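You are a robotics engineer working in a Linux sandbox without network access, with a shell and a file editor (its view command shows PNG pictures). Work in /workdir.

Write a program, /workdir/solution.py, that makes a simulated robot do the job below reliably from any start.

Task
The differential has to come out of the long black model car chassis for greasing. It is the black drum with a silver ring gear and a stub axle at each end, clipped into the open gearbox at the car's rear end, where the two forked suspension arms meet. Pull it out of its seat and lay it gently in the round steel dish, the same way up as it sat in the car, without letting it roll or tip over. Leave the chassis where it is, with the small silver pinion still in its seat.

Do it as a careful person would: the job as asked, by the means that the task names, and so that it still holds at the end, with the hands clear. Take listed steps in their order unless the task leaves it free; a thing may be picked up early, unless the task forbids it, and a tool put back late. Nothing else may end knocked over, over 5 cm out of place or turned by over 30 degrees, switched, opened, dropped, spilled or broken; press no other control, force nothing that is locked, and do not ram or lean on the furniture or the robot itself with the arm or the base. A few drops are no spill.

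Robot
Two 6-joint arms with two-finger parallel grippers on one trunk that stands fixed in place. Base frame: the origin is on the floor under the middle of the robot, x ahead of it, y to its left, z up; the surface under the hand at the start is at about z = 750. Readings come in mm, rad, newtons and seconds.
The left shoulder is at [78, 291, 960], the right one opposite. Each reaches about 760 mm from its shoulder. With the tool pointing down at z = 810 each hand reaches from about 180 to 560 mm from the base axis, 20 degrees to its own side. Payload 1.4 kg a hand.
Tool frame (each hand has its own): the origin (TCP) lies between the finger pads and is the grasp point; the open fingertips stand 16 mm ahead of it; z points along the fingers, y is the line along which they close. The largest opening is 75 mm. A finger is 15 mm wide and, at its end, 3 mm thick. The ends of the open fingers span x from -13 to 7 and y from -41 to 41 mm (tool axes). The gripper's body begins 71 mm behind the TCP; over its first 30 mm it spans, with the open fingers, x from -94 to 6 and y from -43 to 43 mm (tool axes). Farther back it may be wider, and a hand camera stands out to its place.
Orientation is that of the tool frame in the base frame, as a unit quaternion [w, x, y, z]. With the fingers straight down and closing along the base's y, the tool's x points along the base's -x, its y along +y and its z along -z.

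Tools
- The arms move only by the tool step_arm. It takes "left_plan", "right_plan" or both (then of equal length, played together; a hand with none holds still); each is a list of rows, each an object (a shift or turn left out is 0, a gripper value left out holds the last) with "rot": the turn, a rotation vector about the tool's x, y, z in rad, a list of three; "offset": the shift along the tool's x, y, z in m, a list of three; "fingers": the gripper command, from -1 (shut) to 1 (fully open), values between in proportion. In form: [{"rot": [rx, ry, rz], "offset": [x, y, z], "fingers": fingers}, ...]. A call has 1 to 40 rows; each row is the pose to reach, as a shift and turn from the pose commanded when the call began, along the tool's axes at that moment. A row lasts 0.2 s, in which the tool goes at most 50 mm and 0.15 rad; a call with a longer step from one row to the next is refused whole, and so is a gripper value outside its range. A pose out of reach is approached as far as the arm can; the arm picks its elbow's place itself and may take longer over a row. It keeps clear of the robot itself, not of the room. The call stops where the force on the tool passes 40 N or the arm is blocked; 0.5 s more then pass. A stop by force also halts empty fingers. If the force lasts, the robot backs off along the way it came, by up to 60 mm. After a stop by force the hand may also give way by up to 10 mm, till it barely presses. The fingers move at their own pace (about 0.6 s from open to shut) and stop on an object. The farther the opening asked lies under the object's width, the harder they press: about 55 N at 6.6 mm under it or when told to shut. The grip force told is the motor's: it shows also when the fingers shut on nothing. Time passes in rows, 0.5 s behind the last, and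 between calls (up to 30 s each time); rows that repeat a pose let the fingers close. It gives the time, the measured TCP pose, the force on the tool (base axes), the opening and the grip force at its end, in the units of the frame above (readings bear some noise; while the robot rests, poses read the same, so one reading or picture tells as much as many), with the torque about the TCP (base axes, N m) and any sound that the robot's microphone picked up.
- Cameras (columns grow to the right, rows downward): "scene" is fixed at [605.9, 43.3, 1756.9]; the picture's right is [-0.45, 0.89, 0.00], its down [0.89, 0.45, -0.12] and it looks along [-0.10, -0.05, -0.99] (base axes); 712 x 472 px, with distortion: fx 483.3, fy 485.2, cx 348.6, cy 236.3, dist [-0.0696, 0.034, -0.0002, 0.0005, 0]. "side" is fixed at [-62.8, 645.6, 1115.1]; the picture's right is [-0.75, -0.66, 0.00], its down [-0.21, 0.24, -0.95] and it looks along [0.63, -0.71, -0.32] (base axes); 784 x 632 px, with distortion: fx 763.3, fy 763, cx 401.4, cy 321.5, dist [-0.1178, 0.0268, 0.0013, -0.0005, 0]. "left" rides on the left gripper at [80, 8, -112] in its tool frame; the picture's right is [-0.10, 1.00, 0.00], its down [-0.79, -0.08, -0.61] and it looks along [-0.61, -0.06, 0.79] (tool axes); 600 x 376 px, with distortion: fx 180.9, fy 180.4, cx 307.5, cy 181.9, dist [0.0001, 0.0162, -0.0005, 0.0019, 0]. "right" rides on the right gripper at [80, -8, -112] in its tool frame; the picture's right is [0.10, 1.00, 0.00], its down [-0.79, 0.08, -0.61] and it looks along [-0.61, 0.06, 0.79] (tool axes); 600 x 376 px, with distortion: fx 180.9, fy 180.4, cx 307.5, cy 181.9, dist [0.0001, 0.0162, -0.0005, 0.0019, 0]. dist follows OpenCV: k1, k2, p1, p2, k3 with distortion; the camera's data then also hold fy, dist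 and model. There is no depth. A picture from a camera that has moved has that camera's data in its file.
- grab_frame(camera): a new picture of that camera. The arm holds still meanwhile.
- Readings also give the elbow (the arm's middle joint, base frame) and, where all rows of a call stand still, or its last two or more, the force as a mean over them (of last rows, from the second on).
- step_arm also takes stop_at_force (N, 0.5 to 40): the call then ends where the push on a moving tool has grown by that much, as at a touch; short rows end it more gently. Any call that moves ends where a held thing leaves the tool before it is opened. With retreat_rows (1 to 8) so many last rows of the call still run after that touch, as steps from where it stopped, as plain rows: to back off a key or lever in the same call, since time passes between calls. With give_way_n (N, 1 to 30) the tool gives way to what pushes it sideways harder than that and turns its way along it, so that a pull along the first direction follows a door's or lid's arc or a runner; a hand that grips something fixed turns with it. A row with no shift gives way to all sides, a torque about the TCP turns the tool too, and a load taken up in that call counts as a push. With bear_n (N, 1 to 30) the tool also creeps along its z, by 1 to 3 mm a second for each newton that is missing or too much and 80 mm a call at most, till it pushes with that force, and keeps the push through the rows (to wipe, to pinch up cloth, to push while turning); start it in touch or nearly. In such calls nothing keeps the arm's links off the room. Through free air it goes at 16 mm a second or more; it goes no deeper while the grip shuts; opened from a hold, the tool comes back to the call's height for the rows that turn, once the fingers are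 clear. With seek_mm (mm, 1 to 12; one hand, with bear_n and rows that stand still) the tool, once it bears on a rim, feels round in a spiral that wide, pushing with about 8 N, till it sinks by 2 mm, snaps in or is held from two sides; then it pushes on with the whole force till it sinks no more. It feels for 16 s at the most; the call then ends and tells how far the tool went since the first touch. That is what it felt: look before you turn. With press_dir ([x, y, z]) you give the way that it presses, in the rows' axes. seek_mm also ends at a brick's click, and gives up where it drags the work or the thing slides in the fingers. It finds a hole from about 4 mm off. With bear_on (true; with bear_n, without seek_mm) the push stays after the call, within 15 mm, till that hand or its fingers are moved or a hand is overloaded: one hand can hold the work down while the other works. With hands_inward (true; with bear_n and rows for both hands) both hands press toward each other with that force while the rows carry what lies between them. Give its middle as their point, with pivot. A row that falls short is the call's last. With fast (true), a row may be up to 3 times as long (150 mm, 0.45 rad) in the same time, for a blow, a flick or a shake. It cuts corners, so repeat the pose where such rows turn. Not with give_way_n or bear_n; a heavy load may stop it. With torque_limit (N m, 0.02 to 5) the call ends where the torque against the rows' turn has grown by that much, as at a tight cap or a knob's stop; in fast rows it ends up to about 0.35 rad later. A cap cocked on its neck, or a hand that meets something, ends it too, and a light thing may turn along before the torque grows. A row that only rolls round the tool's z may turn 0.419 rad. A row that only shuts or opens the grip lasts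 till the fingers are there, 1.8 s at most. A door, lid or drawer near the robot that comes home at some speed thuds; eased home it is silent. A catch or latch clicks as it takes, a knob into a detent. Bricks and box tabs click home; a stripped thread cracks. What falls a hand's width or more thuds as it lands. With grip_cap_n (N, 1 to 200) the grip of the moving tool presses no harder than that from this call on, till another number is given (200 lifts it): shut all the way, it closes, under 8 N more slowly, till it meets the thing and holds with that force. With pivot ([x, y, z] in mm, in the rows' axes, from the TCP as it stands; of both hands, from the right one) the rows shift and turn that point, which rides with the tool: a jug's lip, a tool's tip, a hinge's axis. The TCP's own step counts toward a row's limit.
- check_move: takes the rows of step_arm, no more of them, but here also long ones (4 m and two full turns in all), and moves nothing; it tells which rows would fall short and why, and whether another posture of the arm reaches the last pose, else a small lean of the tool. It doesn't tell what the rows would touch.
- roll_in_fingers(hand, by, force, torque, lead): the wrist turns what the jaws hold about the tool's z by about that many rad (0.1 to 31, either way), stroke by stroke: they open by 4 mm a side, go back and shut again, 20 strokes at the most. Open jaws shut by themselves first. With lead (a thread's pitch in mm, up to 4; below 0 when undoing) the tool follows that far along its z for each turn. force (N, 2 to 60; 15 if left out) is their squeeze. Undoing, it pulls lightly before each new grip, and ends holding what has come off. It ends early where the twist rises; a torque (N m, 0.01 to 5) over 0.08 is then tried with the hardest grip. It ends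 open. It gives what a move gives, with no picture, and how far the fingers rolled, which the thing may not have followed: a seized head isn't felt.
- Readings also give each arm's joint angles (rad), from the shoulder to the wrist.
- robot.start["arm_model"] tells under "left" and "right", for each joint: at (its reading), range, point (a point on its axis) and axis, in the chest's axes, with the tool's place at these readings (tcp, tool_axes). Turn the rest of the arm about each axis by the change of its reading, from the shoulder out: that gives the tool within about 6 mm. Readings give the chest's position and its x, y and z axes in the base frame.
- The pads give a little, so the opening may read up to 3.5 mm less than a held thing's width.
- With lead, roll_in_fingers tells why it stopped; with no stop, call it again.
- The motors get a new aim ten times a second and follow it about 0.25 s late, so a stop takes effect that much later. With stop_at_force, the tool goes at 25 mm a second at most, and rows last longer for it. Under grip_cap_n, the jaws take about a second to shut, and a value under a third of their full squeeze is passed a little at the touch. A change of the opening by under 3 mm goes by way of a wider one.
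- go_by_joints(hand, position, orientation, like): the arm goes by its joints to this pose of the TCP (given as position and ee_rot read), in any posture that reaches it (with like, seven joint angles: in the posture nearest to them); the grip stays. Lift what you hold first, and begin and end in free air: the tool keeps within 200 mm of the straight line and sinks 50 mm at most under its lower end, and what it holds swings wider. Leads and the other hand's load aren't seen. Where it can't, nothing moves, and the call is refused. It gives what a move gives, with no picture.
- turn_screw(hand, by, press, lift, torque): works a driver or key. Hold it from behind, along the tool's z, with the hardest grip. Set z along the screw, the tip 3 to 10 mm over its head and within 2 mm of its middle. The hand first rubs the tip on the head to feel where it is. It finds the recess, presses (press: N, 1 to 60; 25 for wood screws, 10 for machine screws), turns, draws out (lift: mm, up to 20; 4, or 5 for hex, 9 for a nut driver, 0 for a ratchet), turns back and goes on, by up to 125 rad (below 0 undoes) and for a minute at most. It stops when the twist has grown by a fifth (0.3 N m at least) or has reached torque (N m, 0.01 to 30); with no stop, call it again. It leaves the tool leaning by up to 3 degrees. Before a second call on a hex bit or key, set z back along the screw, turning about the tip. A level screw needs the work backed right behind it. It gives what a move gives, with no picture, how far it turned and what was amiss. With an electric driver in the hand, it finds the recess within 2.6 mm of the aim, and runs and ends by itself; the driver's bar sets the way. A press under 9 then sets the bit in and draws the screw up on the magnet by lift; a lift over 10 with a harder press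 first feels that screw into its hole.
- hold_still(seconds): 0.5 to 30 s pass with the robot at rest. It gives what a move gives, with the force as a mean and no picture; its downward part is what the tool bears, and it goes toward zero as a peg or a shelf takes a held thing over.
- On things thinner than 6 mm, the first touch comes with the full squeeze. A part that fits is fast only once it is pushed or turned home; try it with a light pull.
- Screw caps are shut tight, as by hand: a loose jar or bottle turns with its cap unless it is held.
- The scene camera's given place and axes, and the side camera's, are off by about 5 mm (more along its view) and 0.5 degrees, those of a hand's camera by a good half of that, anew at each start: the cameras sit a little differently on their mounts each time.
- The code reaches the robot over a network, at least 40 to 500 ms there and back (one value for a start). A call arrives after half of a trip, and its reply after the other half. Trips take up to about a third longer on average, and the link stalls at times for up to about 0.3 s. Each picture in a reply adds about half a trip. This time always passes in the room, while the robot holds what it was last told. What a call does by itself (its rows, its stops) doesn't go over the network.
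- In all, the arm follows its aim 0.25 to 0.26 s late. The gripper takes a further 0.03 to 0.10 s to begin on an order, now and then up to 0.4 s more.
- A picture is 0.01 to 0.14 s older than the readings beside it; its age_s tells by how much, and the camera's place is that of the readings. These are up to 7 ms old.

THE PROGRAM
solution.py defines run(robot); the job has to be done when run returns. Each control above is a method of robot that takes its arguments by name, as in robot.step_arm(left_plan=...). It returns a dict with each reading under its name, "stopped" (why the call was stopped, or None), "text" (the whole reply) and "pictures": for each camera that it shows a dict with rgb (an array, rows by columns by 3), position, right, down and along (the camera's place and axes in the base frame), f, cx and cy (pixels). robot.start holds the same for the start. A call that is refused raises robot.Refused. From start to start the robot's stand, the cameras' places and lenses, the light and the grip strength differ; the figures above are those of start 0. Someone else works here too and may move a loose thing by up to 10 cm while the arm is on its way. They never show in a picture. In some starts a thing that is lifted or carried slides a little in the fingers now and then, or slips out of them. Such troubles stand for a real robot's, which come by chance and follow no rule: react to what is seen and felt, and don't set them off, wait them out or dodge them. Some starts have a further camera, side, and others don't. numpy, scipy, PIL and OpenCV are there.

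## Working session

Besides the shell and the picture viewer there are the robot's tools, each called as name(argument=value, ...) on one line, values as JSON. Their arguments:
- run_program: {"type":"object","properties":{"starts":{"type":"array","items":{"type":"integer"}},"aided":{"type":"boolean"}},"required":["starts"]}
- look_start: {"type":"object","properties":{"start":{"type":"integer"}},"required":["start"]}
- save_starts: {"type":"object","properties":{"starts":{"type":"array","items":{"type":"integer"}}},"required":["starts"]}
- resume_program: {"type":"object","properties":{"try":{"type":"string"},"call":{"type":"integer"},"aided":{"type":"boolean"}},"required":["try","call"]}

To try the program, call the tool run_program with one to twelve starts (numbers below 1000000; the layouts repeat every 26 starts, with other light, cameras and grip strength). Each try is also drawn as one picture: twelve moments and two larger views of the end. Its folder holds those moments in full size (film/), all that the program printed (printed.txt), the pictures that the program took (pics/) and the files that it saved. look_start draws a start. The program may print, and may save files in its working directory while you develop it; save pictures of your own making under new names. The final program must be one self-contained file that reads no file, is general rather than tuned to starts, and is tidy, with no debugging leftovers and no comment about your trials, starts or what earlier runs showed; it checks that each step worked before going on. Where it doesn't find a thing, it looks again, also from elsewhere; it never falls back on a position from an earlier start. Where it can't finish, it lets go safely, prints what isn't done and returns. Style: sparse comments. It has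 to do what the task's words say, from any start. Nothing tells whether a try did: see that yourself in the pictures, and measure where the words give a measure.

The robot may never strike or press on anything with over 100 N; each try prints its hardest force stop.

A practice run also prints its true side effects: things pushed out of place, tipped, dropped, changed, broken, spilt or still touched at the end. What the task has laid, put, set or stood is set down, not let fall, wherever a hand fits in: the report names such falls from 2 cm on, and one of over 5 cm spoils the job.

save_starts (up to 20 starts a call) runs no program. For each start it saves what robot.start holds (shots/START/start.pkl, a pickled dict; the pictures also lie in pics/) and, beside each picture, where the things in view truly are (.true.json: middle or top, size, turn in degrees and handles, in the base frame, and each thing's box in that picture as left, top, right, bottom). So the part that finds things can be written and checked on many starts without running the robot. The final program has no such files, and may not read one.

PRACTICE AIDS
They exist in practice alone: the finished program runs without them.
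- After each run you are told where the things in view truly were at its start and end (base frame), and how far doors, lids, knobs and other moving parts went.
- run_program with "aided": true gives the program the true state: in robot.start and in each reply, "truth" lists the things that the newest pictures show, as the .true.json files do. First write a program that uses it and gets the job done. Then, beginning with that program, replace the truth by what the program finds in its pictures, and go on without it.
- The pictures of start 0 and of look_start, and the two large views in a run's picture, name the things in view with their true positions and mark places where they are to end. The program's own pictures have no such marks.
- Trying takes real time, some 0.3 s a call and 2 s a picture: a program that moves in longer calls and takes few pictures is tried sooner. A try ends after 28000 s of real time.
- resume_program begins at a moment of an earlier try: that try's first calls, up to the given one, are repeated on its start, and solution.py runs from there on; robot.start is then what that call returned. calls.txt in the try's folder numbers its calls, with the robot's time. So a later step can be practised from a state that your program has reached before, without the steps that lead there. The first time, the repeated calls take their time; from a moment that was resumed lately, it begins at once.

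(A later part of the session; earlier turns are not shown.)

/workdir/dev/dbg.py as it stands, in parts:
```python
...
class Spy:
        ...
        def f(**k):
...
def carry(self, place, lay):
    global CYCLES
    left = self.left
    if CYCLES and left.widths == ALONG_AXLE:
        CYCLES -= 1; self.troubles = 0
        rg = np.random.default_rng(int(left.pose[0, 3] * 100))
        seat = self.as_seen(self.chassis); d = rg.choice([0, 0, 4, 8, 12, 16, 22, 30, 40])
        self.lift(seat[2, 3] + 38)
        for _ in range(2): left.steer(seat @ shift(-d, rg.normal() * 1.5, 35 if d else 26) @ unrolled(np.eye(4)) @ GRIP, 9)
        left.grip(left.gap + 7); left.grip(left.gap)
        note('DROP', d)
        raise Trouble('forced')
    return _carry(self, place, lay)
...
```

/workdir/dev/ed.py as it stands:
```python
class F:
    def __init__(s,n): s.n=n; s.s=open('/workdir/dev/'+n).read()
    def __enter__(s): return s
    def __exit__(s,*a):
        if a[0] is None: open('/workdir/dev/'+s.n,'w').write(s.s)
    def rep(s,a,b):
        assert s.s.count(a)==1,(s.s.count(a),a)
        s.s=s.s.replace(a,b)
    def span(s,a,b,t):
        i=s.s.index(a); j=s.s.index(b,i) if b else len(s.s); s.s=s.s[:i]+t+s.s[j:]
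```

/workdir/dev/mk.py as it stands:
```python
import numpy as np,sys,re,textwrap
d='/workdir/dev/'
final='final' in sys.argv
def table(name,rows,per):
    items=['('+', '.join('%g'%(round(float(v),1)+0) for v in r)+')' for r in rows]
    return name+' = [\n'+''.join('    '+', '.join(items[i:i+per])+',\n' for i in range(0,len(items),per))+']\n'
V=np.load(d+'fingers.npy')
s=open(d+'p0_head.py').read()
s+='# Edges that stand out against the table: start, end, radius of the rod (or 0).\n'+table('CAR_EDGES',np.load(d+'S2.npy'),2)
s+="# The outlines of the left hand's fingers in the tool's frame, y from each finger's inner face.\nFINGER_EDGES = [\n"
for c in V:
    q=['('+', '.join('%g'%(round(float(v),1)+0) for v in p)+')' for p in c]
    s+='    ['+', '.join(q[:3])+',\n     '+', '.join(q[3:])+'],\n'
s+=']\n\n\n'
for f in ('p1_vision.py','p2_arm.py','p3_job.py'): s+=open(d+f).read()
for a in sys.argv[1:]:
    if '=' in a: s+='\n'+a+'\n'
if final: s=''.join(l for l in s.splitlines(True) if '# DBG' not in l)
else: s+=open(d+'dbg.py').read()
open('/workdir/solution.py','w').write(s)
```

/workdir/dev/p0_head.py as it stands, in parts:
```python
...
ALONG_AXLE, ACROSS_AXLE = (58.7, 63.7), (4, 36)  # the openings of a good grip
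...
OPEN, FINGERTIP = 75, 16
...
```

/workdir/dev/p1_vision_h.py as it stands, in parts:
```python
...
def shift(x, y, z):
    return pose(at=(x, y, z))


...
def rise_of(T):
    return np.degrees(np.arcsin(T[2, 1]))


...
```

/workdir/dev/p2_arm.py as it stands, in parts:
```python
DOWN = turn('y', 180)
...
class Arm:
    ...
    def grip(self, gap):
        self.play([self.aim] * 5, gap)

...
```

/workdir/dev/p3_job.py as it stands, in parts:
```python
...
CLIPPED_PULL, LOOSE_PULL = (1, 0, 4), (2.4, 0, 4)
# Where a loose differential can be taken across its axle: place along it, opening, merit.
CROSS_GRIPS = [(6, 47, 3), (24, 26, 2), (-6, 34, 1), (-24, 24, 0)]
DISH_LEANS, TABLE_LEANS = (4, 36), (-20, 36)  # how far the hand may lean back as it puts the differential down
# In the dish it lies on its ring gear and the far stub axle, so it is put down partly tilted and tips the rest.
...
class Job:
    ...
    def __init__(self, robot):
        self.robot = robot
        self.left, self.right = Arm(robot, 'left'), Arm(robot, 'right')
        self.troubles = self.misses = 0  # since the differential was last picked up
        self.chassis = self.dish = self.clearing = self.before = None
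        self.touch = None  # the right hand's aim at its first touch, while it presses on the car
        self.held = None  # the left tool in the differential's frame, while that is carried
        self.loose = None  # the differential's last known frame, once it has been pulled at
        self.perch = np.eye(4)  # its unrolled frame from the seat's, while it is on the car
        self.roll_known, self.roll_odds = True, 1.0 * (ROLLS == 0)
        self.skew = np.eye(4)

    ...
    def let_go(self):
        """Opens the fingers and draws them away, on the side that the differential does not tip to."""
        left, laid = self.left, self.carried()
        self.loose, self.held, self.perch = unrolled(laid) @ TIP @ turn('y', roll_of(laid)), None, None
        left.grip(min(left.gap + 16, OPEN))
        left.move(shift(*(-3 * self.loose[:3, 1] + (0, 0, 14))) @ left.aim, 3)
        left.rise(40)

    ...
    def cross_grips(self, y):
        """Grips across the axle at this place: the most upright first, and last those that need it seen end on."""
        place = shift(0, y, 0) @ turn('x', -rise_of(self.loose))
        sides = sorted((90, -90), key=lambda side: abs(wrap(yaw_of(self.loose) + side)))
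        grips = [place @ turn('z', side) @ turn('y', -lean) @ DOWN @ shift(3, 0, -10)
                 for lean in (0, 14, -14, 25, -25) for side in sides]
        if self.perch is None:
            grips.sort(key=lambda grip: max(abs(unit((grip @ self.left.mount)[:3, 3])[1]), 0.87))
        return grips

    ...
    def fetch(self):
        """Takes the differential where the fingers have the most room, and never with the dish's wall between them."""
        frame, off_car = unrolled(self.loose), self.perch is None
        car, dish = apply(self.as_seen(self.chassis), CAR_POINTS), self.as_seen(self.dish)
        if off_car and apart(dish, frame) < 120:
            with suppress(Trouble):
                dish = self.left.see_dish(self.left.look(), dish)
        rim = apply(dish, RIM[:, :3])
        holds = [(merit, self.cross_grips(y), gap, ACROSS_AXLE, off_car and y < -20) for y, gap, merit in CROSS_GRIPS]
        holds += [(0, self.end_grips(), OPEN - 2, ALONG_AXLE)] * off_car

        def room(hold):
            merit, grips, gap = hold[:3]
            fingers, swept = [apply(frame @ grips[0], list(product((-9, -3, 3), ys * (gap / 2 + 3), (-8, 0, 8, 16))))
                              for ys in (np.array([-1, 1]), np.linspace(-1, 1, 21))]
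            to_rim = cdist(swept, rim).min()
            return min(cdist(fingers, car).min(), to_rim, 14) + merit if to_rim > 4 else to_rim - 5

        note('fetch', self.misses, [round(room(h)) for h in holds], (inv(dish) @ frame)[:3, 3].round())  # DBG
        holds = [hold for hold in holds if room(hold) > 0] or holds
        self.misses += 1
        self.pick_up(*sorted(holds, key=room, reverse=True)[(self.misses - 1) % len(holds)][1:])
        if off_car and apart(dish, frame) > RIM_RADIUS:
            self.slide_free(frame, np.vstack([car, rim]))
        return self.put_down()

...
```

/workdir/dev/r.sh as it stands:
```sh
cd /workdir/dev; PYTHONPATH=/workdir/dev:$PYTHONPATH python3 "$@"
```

View /tmp/sheet.png

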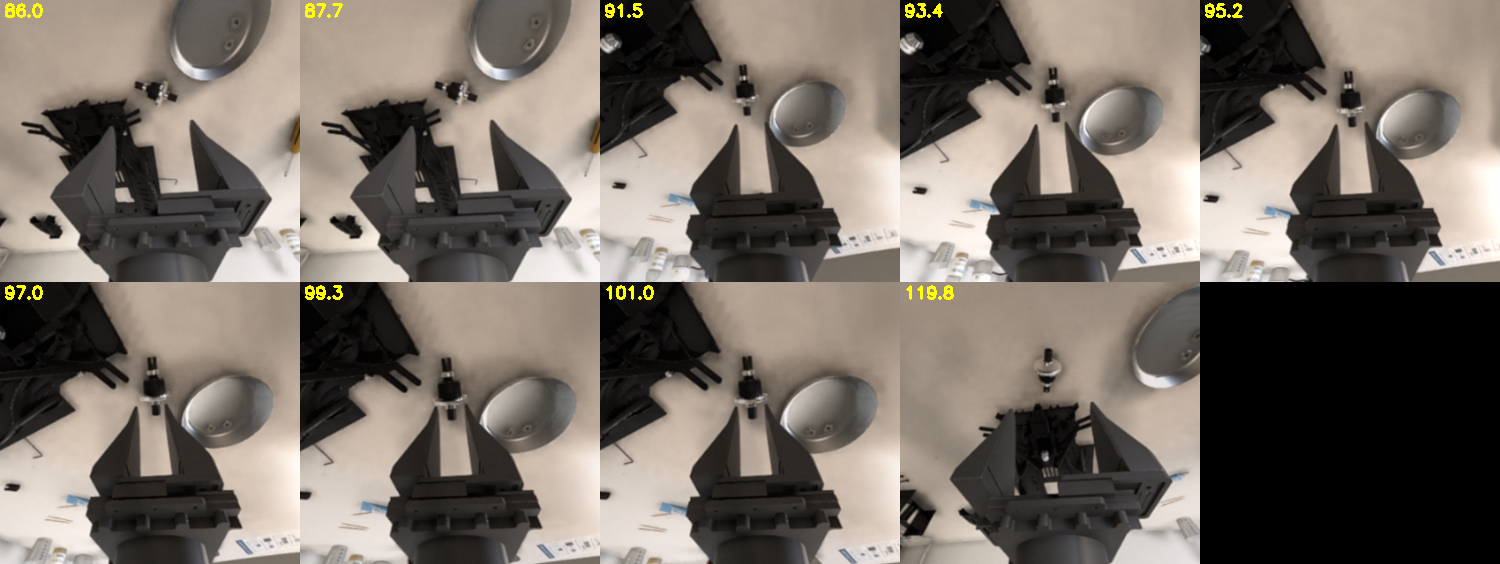

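```bash
cd /workdir/dev; cat > /tmp/e.py <<'EOF'
from ed import F
with F('p3_job.py') as f:
    f.rep('''# Where a loose differential can be taken across its axle: place along it, opening, merit.
CROSS_GRIPS = [(6, 47, 3), (24, 26, 2), (-6, 34, 1), (-24, 24, 0)]
''','''# Where a loose differential can be taken across its axle: place along it, opening, reach below it, merit.
CROSS_GRIPS = [(6, 47, 9, 3), (24, 26, 11, 2), (-6, 34, 6, 1), (-24, 24, 6, 0)]
GEAR_DOWN_GRIPS = [(6, 47, 7, 3), (-24, 26, 9, 2), (-6, 34, 6, 1)]
''')
    f.rep('''        self.troubles = self.misses = 0  # since the differential was last picked up
''','''        self.troubles = 0  # since the differential was last picked up
        self.misses = 0  # grips tried on it where it lies
''')
    f.rep('''        self.troubles = self.misses = 0

    def cross_grips(self, y):''','''        self.troubles = 0

    def cross_grips(self, y, depth):''')
    f.rep("@ DOWN @ shift(3, 0, -10)\n", "@ DOWN @ shift(3, 0, depth - FINGERTIP)\n")
    f.rep('''        holds = [(merit, self.cross_grips(y), gap, ACROSS_AXLE, off_car and y < -20) for y, gap, merit in CROSS_GRIPS]
''','''        holds = [(merit, self.cross_grips(y, depth), gap, ACROSS_AXLE, off_car and y < -20 and rise_of(frame) > 8)
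                 for y, gap, depth, merit in (CROSS_GRIPS if rise_of(frame) > -12 else GEAR_DOWN_GRIPS)]
''')
    f.rep('''        left.grip(min(left.gap + 16, OPEN))
''','''        self.misses = 0
        left.grip(min(left.gap + 16, OPEN))
''')
EOF
bash r.sh /tmp/e.py; python3 mk.py "DROPS=[110,150,190,215,235,255,275]"; grep -n "misses" p3_job.py
```

```text
34:        self.misses = 0  # grips tried on it where it lies
295:        self.misses = 0
342:            self.misses = 0
479:        note('fetch', self.misses, [round(room(h)) for h in holds], (inv(dish) @ frame)[:3, 3].round())  # DBG
481:        self.misses += 1
482:        self.pick_up(*sorted(holds, key=room, reverse=True)[(self.misses - 1) % len(holds)][1:])
```

run_program(starts=[143,146,149,156,157,158,159,160], aided=true)

```text
start 143: the program ran to its end; ended at 459 s after 377 calls; force stops 0; side effects: differential tipped; steel washer was pushed out of place; picture: runs/056_start143/film.png
truly, at the start (base frame, mm): model car chassis middle [642.0, 20.0, 766.0], turned -90.0 degrees; steel parts dish middle [330.0, 200.0, 760.0], turned -90.0 degrees; steel washer middle [327.0, 226.0, 755.0], turned -50.0 degrees; steel washer middle [348.0, 222.0, 755.0], turned -90.0 degrees; left suspension arm middle [453.0, 67.0, 777.0], turned to -0.0 degrees (shut 0.0, open 22.0); right suspension arm middle [452.0, -29.0, 779.0], turned to -0.0 degrees (shut 0.0, open 22.0); crown gear middle [456.0, 25.0, 782.0], turned to -0.0 degrees (shut 0.0, open 360.0); differential middle [456.0, 22.0, 782.0], turned -90.0 degrees; pinion shaft middle [481.0, 21.0, 782.0], turned to -0.0 degrees (shut 0.0, open 360.0); pinion in its bearings middle [482.0, 21.0, 782.0], turned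 -90.0 degrees; small screwdriver middle [536.0, 364.0, 758.0], turned 7.0 degrees; wheel nut middle [465.0, -415.0, 780.0], turned -70.0 degrees; drive shaft middle [528.0, -340.0, 753.0], turned -94.0 degrees; hub carrier middle [468.0, -414.0, 766.0], turned -70.0 degrees; drive shaft middle [550.0, -340.0, 753.0], turned -84.0 degrees; 3 mm silver hex key middle [512.0, 409.0, 751.0], turned -10.0 degrees
truly, at the end (base frame, mm): model car chassis middle [642.0, 19.0, 766.0], turned -91.0 degrees; steel parts dish middle [339.0, 182.0, 760.0], turned -112.0 degrees; steel washer middle [308.0, 203.0, 755.0], turned -69.0 degrees; crown gear middle [343.0, 186.0, 769.0], turned to 94.7 degrees (shut 0.0, open 360.0); differential middle [343.0, 183.0, 768.0], turned -90.0 degrees; steel washer middle [303.0, 180.0, 755.0], turned -143.0 degrees; small screwdriver middle [536.0, 364.0, 758.0], turned 7.0 degrees; 3 mm silver hex key middle [512.0, 409.0, 751.0], turned -10.0 degrees; right suspension arm middle [452.0, -27.0, 779.0], turned to -0.0 degrees (shut 0.0, open 22.0); wheel nut middle [465.0, -415.0, 780.0], turned -70.0 degrees; hub carrier middle [468.0, -414.0, 766.0], turned -70.0 degrees; drive shaft middle [528.0, -340.0, 753.0], turned -94.0 degrees; pinion shaft middle [482.0, 22.0, 782.0], turned to -4.1 degrees (shut 0.0, open 360.0); pinion in its bearings middle [483.0, 22.0, 782.0], turned -91.0 degrees; left suspension arm middle [454.0, 68.0, 777.0], turned to -0.0 degrees (shut 0.0, open 22.0); drive shaft middle [550.0, -340.0, 753.0], turned -84.0 degrees
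truly, parts that move: left suspension arm turns from 0 (shut) to 22 (open) degrees: -0 at the start, -0 to -0 on the way, -0 at the end; right suspension arm turns from 0 (shut) to 22 (open) degrees: -0 at the start, -0 to -0 on the way, -0 at the end; crown gear turns from 0 (shut) to 360 (open) degrees: -0 at the start, -1.9 to 94.7 on the way, 94.7 at the end; pinion shaft turns from 0 (shut) to 360 (open) degrees: -0 at the start, -4.1 to 3.1 on the way, -4.1 at the end; parts scale tare button slides from 0 (shut) to 2 (open) mm: -0 at the start, -0 to -0 on the way, -0 at the end
Trying again, as the differential has not come out.
Trying again, as the left arm forced drop.
Trying again, as the left arm stopped in row 2 (left hand): the held thing left the tool.
The differential lies in the dish.

start 146: the program ran to its end; ended at 390 s after 339 calls; force stops 0; side effects: none; picture: runs/056_start146/film.png
truly, at the start (base frame, mm): model car chassis middle [592.0, 20.0, 766.0], turned -90.0 degrees; steel parts dish middle [280.0, 200.0, 760.0], turned -90.0 degrees; right suspension arm middle [402.0, -29.0, 779.0], turned to -0.0 degrees (shut 0.0, open 22.0); left suspension arm middle [403.0, 67.0, 777.0], turned to -0.0 degrees (shut 0.0, open 22.0); steel washer middle [298.0, 222.0, 755.0], turned -90.0 degrees; differential middle [406.0, 22.0, 782.0], turned -90.0 degrees; crown gear middle [406.0, 25.0, 782.0], turned to -0.0 degrees (shut 0.0, open 360.0); steel washer middle [277.0, 226.0, 755.0], turned -50.0 degrees; pinion shaft middle [431.0, 21.0, 782.0], turned to -0.0 degrees (shut 0.0, open 360.0); pinion in its bearings middle [432.0, 21.0, 782.0], turned -90.0 degrees; 2 mm black hex key middle [550.0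, 125.0, 751.0], turned -102.0 degrees; small screwdriver middle [486.0, 364.0, 758.0], turned 7.0 degrees; drive shaft middle [478.0, -340.0, 753.0], turned -94.0 degrees; drive shaft middle [500.0, -340.0, 753.0], turned -84.0 degrees; white cap middle [560.0, 311.0, 758.0], turned 39.0 degrees; 3 mm silver hex key middle [462.0, 409.0, 751.0], turned -10.0 degrees
truly, at the end (base frame, mm): model car chassis middle [592.0, 20.0, 766.0], turned -90.0 degrees; steel parts dish middle [281.0, 200.0, 760.0], turned -90.0 degrees; steel washer middle [278.0, 226.0, 755.0], turned -50.0 degrees; steel washer middle [299.0, 222.0, 755.0], turned -90.0 degrees; crown gear middle [286.0, 200.0, 769.0], turned to -0.6 degrees (shut 0.0, open 360.0); differential middle [283.0, 198.0, 768.0], turned -149.0 degrees; small screwdriver middle [486.0, 364.0, 758.0], turned 7.0 degrees; 3 mm silver hex key middle [462.0, 409.0, 751.0], turned -10.0 degrees; right suspension arm middle [401.0, -28.0, 779.0], turned to -0.0 degrees (shut 0.0, open 22.0); drive shaft middle [478.0, -340.0, 753.0], turned -94.0 degrees; hub carrier middle [418.0, -414.0, 766.0], turned -70.0 degrees; pinion shaft middle [431.0, 21.0, 782.0], turned to -1.0 degrees (shut 0.0, open 360.0); pinion in its bearings middle [432.0, 21.0, 782.0], turned -90.0 degrees; white cap middle [560.0, 311.0, 758.0], turned 39.0 degrees; drive shaft middle [500.0, -340.0, 753.0], turned -84.0 degrees; left suspension arm middle [403.0, 67.0, 777.0], turned to -0.0 degrees (shut 0.0, open 22.0)
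truly, parts that move: right suspension arm turns from 0 (shut) to 22 (open) degrees: -0 at the start, -0 to -0 on the way, -0 at the end; left suspension arm turns from 0 (shut) to 22 (open) degrees: -0 at the start, -0 to -0 on the way, -0 at the end; crown gear turns from 0 (shut) to 360 (open) degrees: -0 at the start, -0.6 to 0.2 on the way, -0.6 at the end; pinion shaft turns from 0 (shut) to 360 (open) degrees: -0 at the start, -1 to 0.5 on the way, -1 at the end; parts scale tare button slides from 0 (shut) to 2 (open) mm: -0 at the start, -0 to -0 on the way, -0 at the end
Trying again, as the left arm forced drop.
Trying again, as the left arm stopped in row 9 (left hand): the held thing left the tool.
Trying again, as the left arm stopped in row 8 (left hand): the held thing left the tool.
The differential lies in the dish.

start 149: the program ran to its end; ended at 672 s after 529 calls; force stops 0; side effects: none; picture: runs/056_start149/film.png
truly, at the start (base frame, mm): model car chassis middle [642.0, 20.0, 766.0], turned -90.0 degrees; steel parts dish middle [330.0, 200.0, 760.0], turned -90.0 degrees; steel washer middle [348.0, 222.0, 755.0], turned -90.0 degrees; steel washer middle [327.0, 226.0, 755.0], turned -50.0 degrees; left suspension arm middle [453.0, 67.0, 777.0], turned to -0.0 degrees (shut 0.0, open 22.0); right suspension arm middle [452.0, -29.0, 779.0], turned to -0.0 degrees (shut 0.0, open 22.0); crown gear middle [456.0, 25.0, 782.0], turned to -0.0 degrees (shut 0.0, open 360.0); differential middle [456.0, 22.0, 782.0], turned -90.0 degrees; pinion shaft middle [481.0, 21.0, 782.0], turned to -0.0 degrees (shut 0.0, open 360.0); pinion in its bearings middle [482.0, 21.0, 782.0], turned -90.0 degrees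; small screwdriver middle [536.0, 364.0, 758.0], turned 7.0 degrees; 2 mm black hex key middle [600.0, 125.0, 751.0], turned -102.0 degrees; drive shaft middle [528.0, -340.0, 753.0], turned -94.0 degrees; drive shaft middle [550.0, -340.0, 753.0], turned -84.0 degrees; wheel nut middle [465.0, -415.0, 780.0], turned -70.0 degrees; 3 mm silver hex key middle [512.0, 409.0, 751.0], turned -10.0 degrees
truly, at the end (base frame, mm): model car chassis middle [642.0, 20.0, 766.0], turned -90.0 degrees; steel parts dish middle [329.0, 198.0, 760.0], turned -91.0 degrees; steel washer middle [327.0, 225.0, 755.0], turned -50.0 degrees; crown gear middle [334.0, 201.0, 769.0], turned to 5.0 degrees (shut 0.0, open 360.0); steel washer middle [348.0, 221.0, 755.0], turned -90.0 degrees; differential middle [334.0, 198.0, 768.0], turned -91.0 degrees; small screwdriver middle [536.0, 364.0, 758.0], turned 7.0 degrees; 3 mm silver hex key middle [512.0, 409.0, 751.0], turned -10.0 degrees; right suspension arm middle [452.0, -28.0, 779.0], turned to -0.0 degrees (shut 0.0, open 22.0); wheel nut middle [465.0, -415.0, 780.0], turned -70.0 degrees; pinion shaft middle [481.0, 21.0, 782.0], turned to -0.3 degrees (shut 0.0, open 360.0); pinion in its bearings middle [482.0, 21.0, 782.0], turned -90.0 degrees; hub carrier middle [468.0, -414.0, 766.0], turned -70.0 degrees; drive shaft middle [528.0, -340.0, 753.0], turned -94.0 degrees; left suspension arm middle [453.0, 67.0, 777.0], turned to -0.0 degrees (shut 0.0, open 22.0); drive shaft middle [550.0, -340.0, 753.0], turned -84.0 degrees
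truly, parts that move: left suspension arm turns from 0 (shut) to 22 (open) degrees: -0 at the start, -0 to -0 on the way, -0 at the end; right suspension arm turns from 0 (shut) to 22 (open) degrees: -0 at the start, -0 to -0 on the way, -0 at the end; crown gear turns from 0 (shut) to 360 (open) degrees: -0 at the start, -0 to 9.4 on the way, 5 at the end; pinion shaft turns from 0 (shut) to 360 (open) degrees: -0 at the start, -0.3 to 0.2 on the way, -0.3 at the end; parts scale tare button slides from 0 (shut) to 2 (open) mm: -0 at the start, -0 to -0 on the way, -0 at the end
Trying again, as the left arm forced drop.
Trying again, as the left arm stopped in row 11 (left hand): the held thing left the tool.
Trying again, as the left arm stopped in row 12 (left hand): the held thing left the tool.
Trying again, as the left arm stopped in row 4 (left hand): the held thing left the tool.
Trying again, as the left arm stopped in row 9 (left hand): the held thing left the tool.
The differential lies in the dish.

start 156: the program ran to its end; ended at 291 s after 240 calls; force stops 0; side effects: differential tipped; picture: runs/056_start156/film.png
truly, at the start (base frame, mm): model car chassis middle [642.0, 70.0, 766.0], turned -90.0 degrees; steel parts dish middle [330.0, 250.0, 760.0], turned -90.0 degrees; steel washer middle [348.0, 272.0, 755.0], turned -90.0 degrees; steel washer middle [327.0, 276.0, 755.0], turned -50.0 degrees; left suspension arm middle [453.0, 117.0, 777.0], turned to -0.0 degrees (shut 0.0, open 22.0); crown gear middle [456.0, 75.0, 782.0], turned to -0.0 degrees (shut 0.0, open 360.0); differential middle [456.0, 72.0, 782.0], turned -90.0 degrees; right suspension arm middle [452.0, 21.0, 779.0], turned to -0.0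 degrees (shut 0.0, open 22.0); pinion shaft middle [481.0, 71.0, 782.0], turned to -0.0 degrees (shut 0.0, open 360.0); pinion in its bearings middle [482.0, 71.0, 782.0], turned -90.0 degrees; small screwdriver middle [536.0, 414.0, 758.0], turned 7.0 degrees; 2 mm black hex key middle [600.0, 175.0, 751.0], turned -102.0 degrees; wheel nut middle [465.0, -365.0, 780.0], turned -70.0 degrees; drive shaft middle [528.0, -290.0, 753.0], turned -94.0 degrees; hub carrier middle [468.0, -364.0, 766.0], turned -70.0 degrees; drive shaft middle [550.0, -290.0, 753.0], turned -84.0 degrees
truly, at the end (base frame, mm): model car chassis middle [642.0, 69.0, 766.0], turned -90.0 degrees; steel parts dish middle [330.0, 250.0, 760.0], turned -90.0 degrees; crown gear middle [334.0, 254.0, 769.0], turned to 2.1 degrees (shut 0.0, open 360.0); steel washer middle [327.0, 277.0, 755.0], turned -50.0 degrees; differential middle [334.0, 251.0, 768.0], turned -91.0 degrees; steel washer middle [348.0, 273.0, 755.0], turned -90.0 degrees; small screwdriver middle [536.0, 414.0, 758.0], turned 7.0 degrees; wheel nut middle [465.0, -365.0, 780.0], turned -70.0 degrees; 3 mm silver hex key middle [512.0, 459.0, 751.0], turned -10.0 degrees; hub carrier middle [468.0, -364.0, 766.0], turned -70.0 degrees; left suspension arm middle [452.0, 116.0, 777.0], turned to -0.0 degrees (shut 0.0, open 22.0); drive shaft middle [528.0, -290.0, 753.0], turned -94.0 degrees; right suspension arm middle [452.0, 20.0, 779.0], turned to -0.0 degrees (shut 0.0, open 22.0); hub carrier middle [467.0, -412.0, 766.0], turned -120.0 degrees; drive shaft middle [550.0, -290.0, 753.0], turned -84.0 degrees; pinion shaft middle [481.0, 70.0, 782.0], turned to 0.3 degrees (shut 0.0, open 360.0)
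truly, parts that move: left suspension arm turns from 0 (shut) to 22 (open) degrees: -0 at the start, -0 to -0 on the way, -0 at the end; crown gear turns from 0 (shut) to 360 (open) degrees: -0 at the start, -0.4 to 6.7 on the way, 2.1 at the end; right suspension arm turns from 0 (shut) to 22 (open) degrees: -0 at the start, -0 to -0 on the way, -0 at the end; pinion shaft turns from 0 (shut) to 360 (open) degrees: -0 at the start, -0 to 0.4 on the way, 0.3 at the end
Trying again, as the left arm forced drop.
Trying again, as the left arm stopped in row 4 (left hand): the held thing left the tool.
The differential lies in the dish.

start 157: the program ran to its end; ended at 910 s after 650 calls; force stops 0; side effects: parts dish was pushed out of place; picture: runs/056_start157/film.png
truly, at the start (base frame, mm): model car chassis middle [592.0, 20.0, 766.0], turned -90.0 degrees; steel parts dish middle [280.0, 200.0, 760.0], turned -90.0 degrees; right suspension arm middle [402.0, -29.0, 779.0], turned to -0.0 degrees (shut 0.0, open 22.0); steel washer middle [298.0, 222.0, 755.0], turned -90.0 degrees; steel washer middle [277.0, 226.0, 755.0], turned -50.0 degrees; differential middle [406.0, 22.0, 782.0], turned -90.0 degrees; crown gear middle [406.0, 25.0, 782.0], turned to -0.0 degrees (shut 0.0, open 360.0); left suspension arm middle [403.0, 67.0, 777.0], turned to -0.0 degrees (shut 0.0, open 22.0); pinion shaft middle [431.0, 21.0, 782.0], turned to -0.0 degrees (shut 0.0, open 360.0); pinion in its bearings middle [432.0, 21.0, 782.0], turned -90.0 degrees; drive shaft middle [478.0, -340.0, 753.0], turned -94.0 degrees; small screwdriver middle [486.0, 364.0, 758.0], turned 7.0 degrees; drive shaft middle [500.0, -340.0, 753.0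], turned -84.0 degrees; 2 mm black hex key middle [550.0, 125.0, 751.0], turned -102.0 degrees; hub carrier middle [418.0, -414.0, 766.0], turned -70.0 degrees; 3 mm silver hex key middle [462.0, 409.0, 751.0], turned -10.0 degrees
truly, at the end (base frame, mm): model car chassis middle [592.0, 20.0, 766.0], turned -90.0 degrees; steel parts dish middle [293.0, 265.0, 760.0], turned 35.0 degrees; crown gear middle [298.0, 264.0, 769.0], turned to 3.5 degrees (shut 0.0, open 360.0); differential middle [296.0, 262.0, 768.0], turned -149.0 degrees; steel washer middle [324.0, 281.0, 755.0], turned -98.0 degrees; steel washer middle [330.0, 268.0, 755.0], turned 53.0 degrees; small screwdriver middle [486.0, 364.0, 758.0], turned 7.0 degrees; 3 mm silver hex key middle [462.0, 409.0, 751.0], turned -10.0 degrees; right suspension arm middle [401.0, -29.0, 779.0], turned to -0.0 degrees (shut 0.0, open 22.0); drive shaft middle [478.0, -340.0, 753.0], turned -94.0 degrees; hub carrier middle [418.0, -414.0, 766.0], turned -70.0 degrees; pinion shaft middle [431.0, 21.0, 782.0], turned to -0.3 degrees (shut 0.0, open 360.0); pinion in its bearings middle [432.0, 21.0, 782.0], turned -90.0 degrees; drive shaft middle [500.0, -340.0, 753.0], turned -84.0 degrees; white cap middle [560.0, 311.0, 758.0], turned 39.0 degrees; left suspension arm middle [403.0, 67.0, 777.0], turned to -0.0 degrees (shut 0.0, open 22.0)
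truly, parts that move: right suspension arm turns from 0 (shut) to 22 (open) degrees: -0 at the start, -0 to -0 on the way, -0 at the end; crown gear turns from 0 (shut) to 360 (open) degrees: -0 at the start, -0.3 to 3.5 on the way, 3.5 at the end; left suspension arm turns from 0 (shut) to 22 (open) degrees: -0 at the start, -0 to -0 on the way, -0 at the end; pinion shaft turns from 0 (shut) to 360 (open) degrees: -0 at the start, -0.3 to -0 on the way, -0.3 at the end
Trying again, as the left arm forced drop.
Trying again, as the fingers have missed their hold.
Trying again, as the differential is not where it was laid.
Trying again, as the left camera has lost the differential.
Trying again, as the left camera has lost the differential.
Trying again, as the left camera has lost the differential.
Trying again, as the left camera has lost the differential.
Trying again, as the left camera has lost the differential.
Trying again, as the left camera has lost the differential.
Trying again, as something is in the way of the left hand.
The differential lies in the dish.

start 158: the program ran to its end; ended at 380 s after 283 calls; force stops 0; side effects: none; picture: runs/056_start158/film.png
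truly, at the start (base frame, mm): model car chassis middle [642.0, 20.0, 766.0], turned -90.0 degrees; steel parts dish middle [330.0, 200.0, 760.0], turned -90.0 degrees; right suspension arm middle [452.0, -29.0, 779.0], turned to -0.0 degrees (shut 0.0, open 22.0); steel washer middle [327.0, 226.0, 755.0], turned -50.0 degrees; steel washer middle [348.0, 222.0, 755.0], turned -90.0 degrees; left suspension arm middle [453.0, 67.0, 777.0], turned to -0.0 degrees (shut 0.0, open 22.0); differential middle [456.0, 22.0, 782.0], turned -90.0 degrees; crown gear middle [456.0, 25.0, 782.0], turned to -0.0 degrees (shut 0.0, open 360.0); pinion shaft middle [481.0, 21.0, 782.0], turned to -0.0 degrees (shut 0.0, open 360.0); pinion in its bearings middle [482.0, 21.0, 782.0], turned -90.0 degrees; drive shaft middle [528.0, -340.0, 753.0], turned -94.0 degrees; drive shaft middle [550.0, -340.0, 753.0], turned -84.0 degrees; hub carrier middle [468.0, -414.0, 766.0], turned -70.0 degrees; small screwdriver middle [536.0, 364.0, 758.0], turned 7.0 degrees; 2 mm black hex key middle [600.0, 125.0, 751.0], turned -102.0 degrees; wheel nut middle [465.0, -460.0, 780.0], turned -120.0 degrees
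truly, at the end (base frame, mm): model car chassis middle [642.0, 20.0, 766.0], turned -90.0 degrees; steel parts dish middle [330.0, 200.0, 760.0], turned -90.0 degrees; steel washer middle [327.0, 226.0, 755.0], turned -50.0 degrees; crown gear middle [336.0, 202.0, 769.0], turned to 4.0 degrees (shut 0.0, open 360.0); steel washer middle [348.0, 222.0, 755.0], turned -90.0 degrees; differential middle [336.0, 200.0, 768.0], turned -89.0 degrees; small screwdriver middle [536.0, 364.0, 758.0], turned 7.0 degrees; 3 mm silver hex key middle [512.0, 409.0, 751.0], turned -10.0 degrees; right suspension arm middle [452.0, -30.0, 779.0], turned to -0.0 degrees (shut 0.0, open 22.0); hub carrier middle [468.0, -414.0, 766.0], turned -70.0 degrees; drive shaft middle [528.0, -340.0, 753.0], turned -94.0 degrees; pinion shaft middle [481.0, 20.0, 782.0], turned to 0.2 degrees (shut 0.0, open 360.0); left suspension arm middle [453.0, 66.0, 777.0], turned to -0.0 degrees (shut 0.0, open 22.0); pinion in its bearings middle [482.0, 20.0, 782.0], turned -90.0 degrees; drive shaft middle [550.0, -340.0, 753.0], turned -84.0 degrees; white cap middle [610.0, 311.0, 758.0], turned 39.0 degrees
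truly, parts that move: right suspension arm turns from 0 (shut) to 22 (open) degrees: -0 at the start, -0 to -0 on the way, -0 at the end; left suspension arm turns from 0 (shut) to 22 (open) degrees: -0 at the start, -0 to -0 on the way, -0 at the end; crown gear turns from 0 (shut) to 360 (open) degrees: -0 at the start, -0 to 4 on the way, 4 at the end; pinion shaft turns from 0 (shut) to 360 (open) degrees: -0 at the start, -0 to 0.2 on the way, 0.2 at the end
Trying again, as the left arm forced drop.
Trying again, as something is in the way of the left hand.
The differential lies in the dish.

start 159: the program ran to its end; ended at 100 s after 73 calls; force stops 0; side effects: none; picture: runs/056_start159/film.png
truly, at the start (base frame, mm): model car chassis middle [642.0, 70.0, 766.0], turned -90.0 degrees; steel parts dish middle [330.0, 250.0, 760.0], turned -90.0 degrees; steel washer middle [348.0, 272.0, 755.0], turned -90.0 degrees; steel washer middle [327.0, 276.0, 755.0], turned -50.0 degrees; left suspension arm middle [453.0, 117.0, 777.0], turned to -0.0 degrees (shut 0.0, open 22.0); crown gear middle [456.0, 75.0, 782.0], turned to -0.0 degrees (shut 0.0, open 360.0); differential middle [456.0, 72.0, 782.0], turned -90.0 degrees; pinion shaft middle [481.0, 71.0, 782.0], turned to -0.0 degrees (shut 0.0, open 360.0); pinion in its bearings middle [482.0, 71.0, 782.0], turned -90.0 degrees; right suspension arm middle [452.0, 22.0, 779.0], turned to -0.0 degrees (shut 0.0, open 22.0); 2 mm black hex key middle [600.0, 175.0, 751.0], turned -102.0 degrees; small screwdriver middle [535.0, 414.0, 758.0], turned 7.0 degrees; drive shaft middle [528.0, -290.0, 753.0], turned -94.0 degrees; 3 mm silver hex key middle [512.0,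 459.0, 751.0], turned -10.0 degrees; wheel nut middle [465.0, -365.0, 780.0], turned -70.0 degrees; white cap middle [610.0, 361.0, 758.0], turned 39.0 degrees
truly, at the end (base frame, mm): model car chassis middle [641.0, 71.0, 766.0], turned -90.0 degrees; steel parts dish middle [330.0, 250.0, 760.0], turned -90.0 degrees; steel washer middle [327.0, 276.0, 755.0], turned -50.0 degrees; crown gear middle [337.0, 251.0, 769.0], turned to 0.1 degrees (shut 0.0, open 360.0); differential middle [337.0, 248.0, 768.0], turned -90.0 degrees; steel washer middle [348.0, 272.0, 755.0], turned -90.0 degrees; small screwdriver middle [535.0, 414.0, 758.0], turned 7.0 degrees; 3 mm silver hex key middle [512.0, 459.0, 751.0], turned -10.0 degrees; left suspension arm middle [452.0, 118.0, 777.0], turned to -0.0 degrees (shut 0.0, open 22.0); hub carrier middle [468.0, -364.0, 766.0], turned -70.0 degrees; right suspension arm middle [451.0, 22.0, 779.0], turned to -0.0 degrees (shut 0.0, open 22.0); drive shaft middle [528.0, -290.0, 753.0], turned -94.0 degrees; hub carrier middle [467.0, -411.0, 766.0], turned -120.0 degrees; drive shaft middle [550.0, -290.0, 753.0], turned -84.0 degrees; pinion shaft middle [480.0, 72.0, 782.0], turned to 11.9 degrees (shut 0.0, open 360.0); pinion in its bearings middle [481.0, 72.0, 782.0], turned -90.0 degrees
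truly, parts that move: left suspension arm turns from 0 (shut) to 22 (open) degrees: -0 at the start, -0 to -0 on the way, -0 at the end; crown gear turns from 0 (shut) to 360 (open) degrees: -0 at the start, -0.4 to 0.1 on the way, 0.1 at the end; pinion shaft turns from 0 (shut) to 360 (open) degrees: -0 at the start, -0 to 12.3 on the way, 11.9 at the end; right suspension arm turns from 0 (shut) to 22 (open) degrees: -0 at the start, -0 to -0 on the way, -0 at the end
The differential lies in the dish.

start 160: the program ran to its end; ended at 338 s after 226 calls; force stops 0; side effects: differential tipped; picture: runs/056_start160/film.png
truly, at the start (base frame, mm): model car chassis middle [592.0, 20.0, 766.0], turned -90.0 degrees; steel parts dish middle [280.0, 200.0, 760.0], turned -90.0 degrees; left suspension arm middle [403.0, 67.0, 777.0], turned to -0.0 degrees (shut 0.0, open 22.0); steel washer middle [298.0, 222.0, 755.0], turned -90.0 degrees; crown gear middle [406.0, 25.0, 782.0], turned to -0.0 degrees (shut 0.0, open 360.0); differential middle [406.0, 22.0, 782.0], turned -90.0 degrees; steel washer middle [277.0, 226.0, 755.0], turned -50.0 degrees; pinion shaft middle [431.0, 21.0, 782.0], turned to -0.0 degrees (shut 0.0, open 360.0); pinion in its bearings middle [432.0, 21.0, 782.0], turned -90.0 degrees; right suspension arm middle [402.0, -29.0, 779.0], turned to -0.0 degrees (shut 0.0, open 22.0); 2 mm black hex key middle [550.0, 125.0, 751.0], turned -102.0 degrees; small screwdriver middle [486.0, 364.0, 758.0], turned 7.0 degrees; white cap middle [560.0, 311.0, 758.0], turned 39.0 degrees; thread lock tube middle [579.0, 288.0, 756.0], turned 39.0 degrees; 3 mm silver hex key middle [462.0, 409.0, 751.0],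 turned -10.0 degrees; drive cup middle [654.0, 182.0, 756.0], turned 47.0 degrees
truly, at the end (base frame, mm): model car chassis middle [592.0, 21.0, 766.0], turned -91.0 degrees; steel parts dish middle [286.0, 198.0, 760.0], turned -92.0 degrees; crown gear middle [292.0, 198.0, 769.0], turned to 100.3 degrees (shut 0.0, open 360.0); steel washer middle [318.0, 214.0, 755.0], turned -116.0 degrees; differential middle [290.0, 196.0, 768.0], turned -148.0 degrees; steel washer middle [322.0, 193.0, 755.0], turned -63.0 degrees; small screwdriver middle [486.0, 364.0, 758.0], turned 7.0 degrees; 3 mm silver hex key middle [462.0, 409.0, 751.0], turned -10.0 degrees; right suspension arm middle [401.0, -25.0, 779.0], turned to -0.0 degrees (shut 0.0, open 22.0); wheel nut middle [415.0, -415.0, 780.0], turned -70.0 degrees; drive shaft middle [478.0, -340.0, 753.0], turned -94.0 degrees; hub carrier middle [418.0, -414.0, 766.0], turned -70.0 degrees; pinion shaft middle [431.0, 24.0, 782.0], turned to 34.6 degrees (shut 0.0, open 360.0); pinion in its bearings middle [432.0, 24.0, 782.0], turned -91.0 degrees; left suspension arm middle [403.0, 71.0, 777.0], turned to -0.0 degrees (shut 0.0, open 22.0); white cap middle [560.0, 311.0, 758.0], turned 39.0 degrees
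truly, parts that move: left suspension arm turns from 0 (shut) to 22 (open) degrees: -0 at the start, -0 to -0 on the way, -0 at the end; crown gear turns from 0 (shut) to 360 (open) degrees: -0 at the start, -0 to 110.7 on the way, 100.3 at the end; pinion shaft turns from 0 (shut) to 360 (open) degrees: -0 at the start, -0 to 34.7 on the way, 34.6 at the end; right suspension arm turns from 0 (shut) to 22 (open) degrees: -0 at the start, -0 to -0 on the way, -0 at the end
Trying again, as the left hand does not settle on its place.
Trying again, as the left arm forced drop.
Trying again, as the fingers have missed their hold.
The differential lies in the dish.
```

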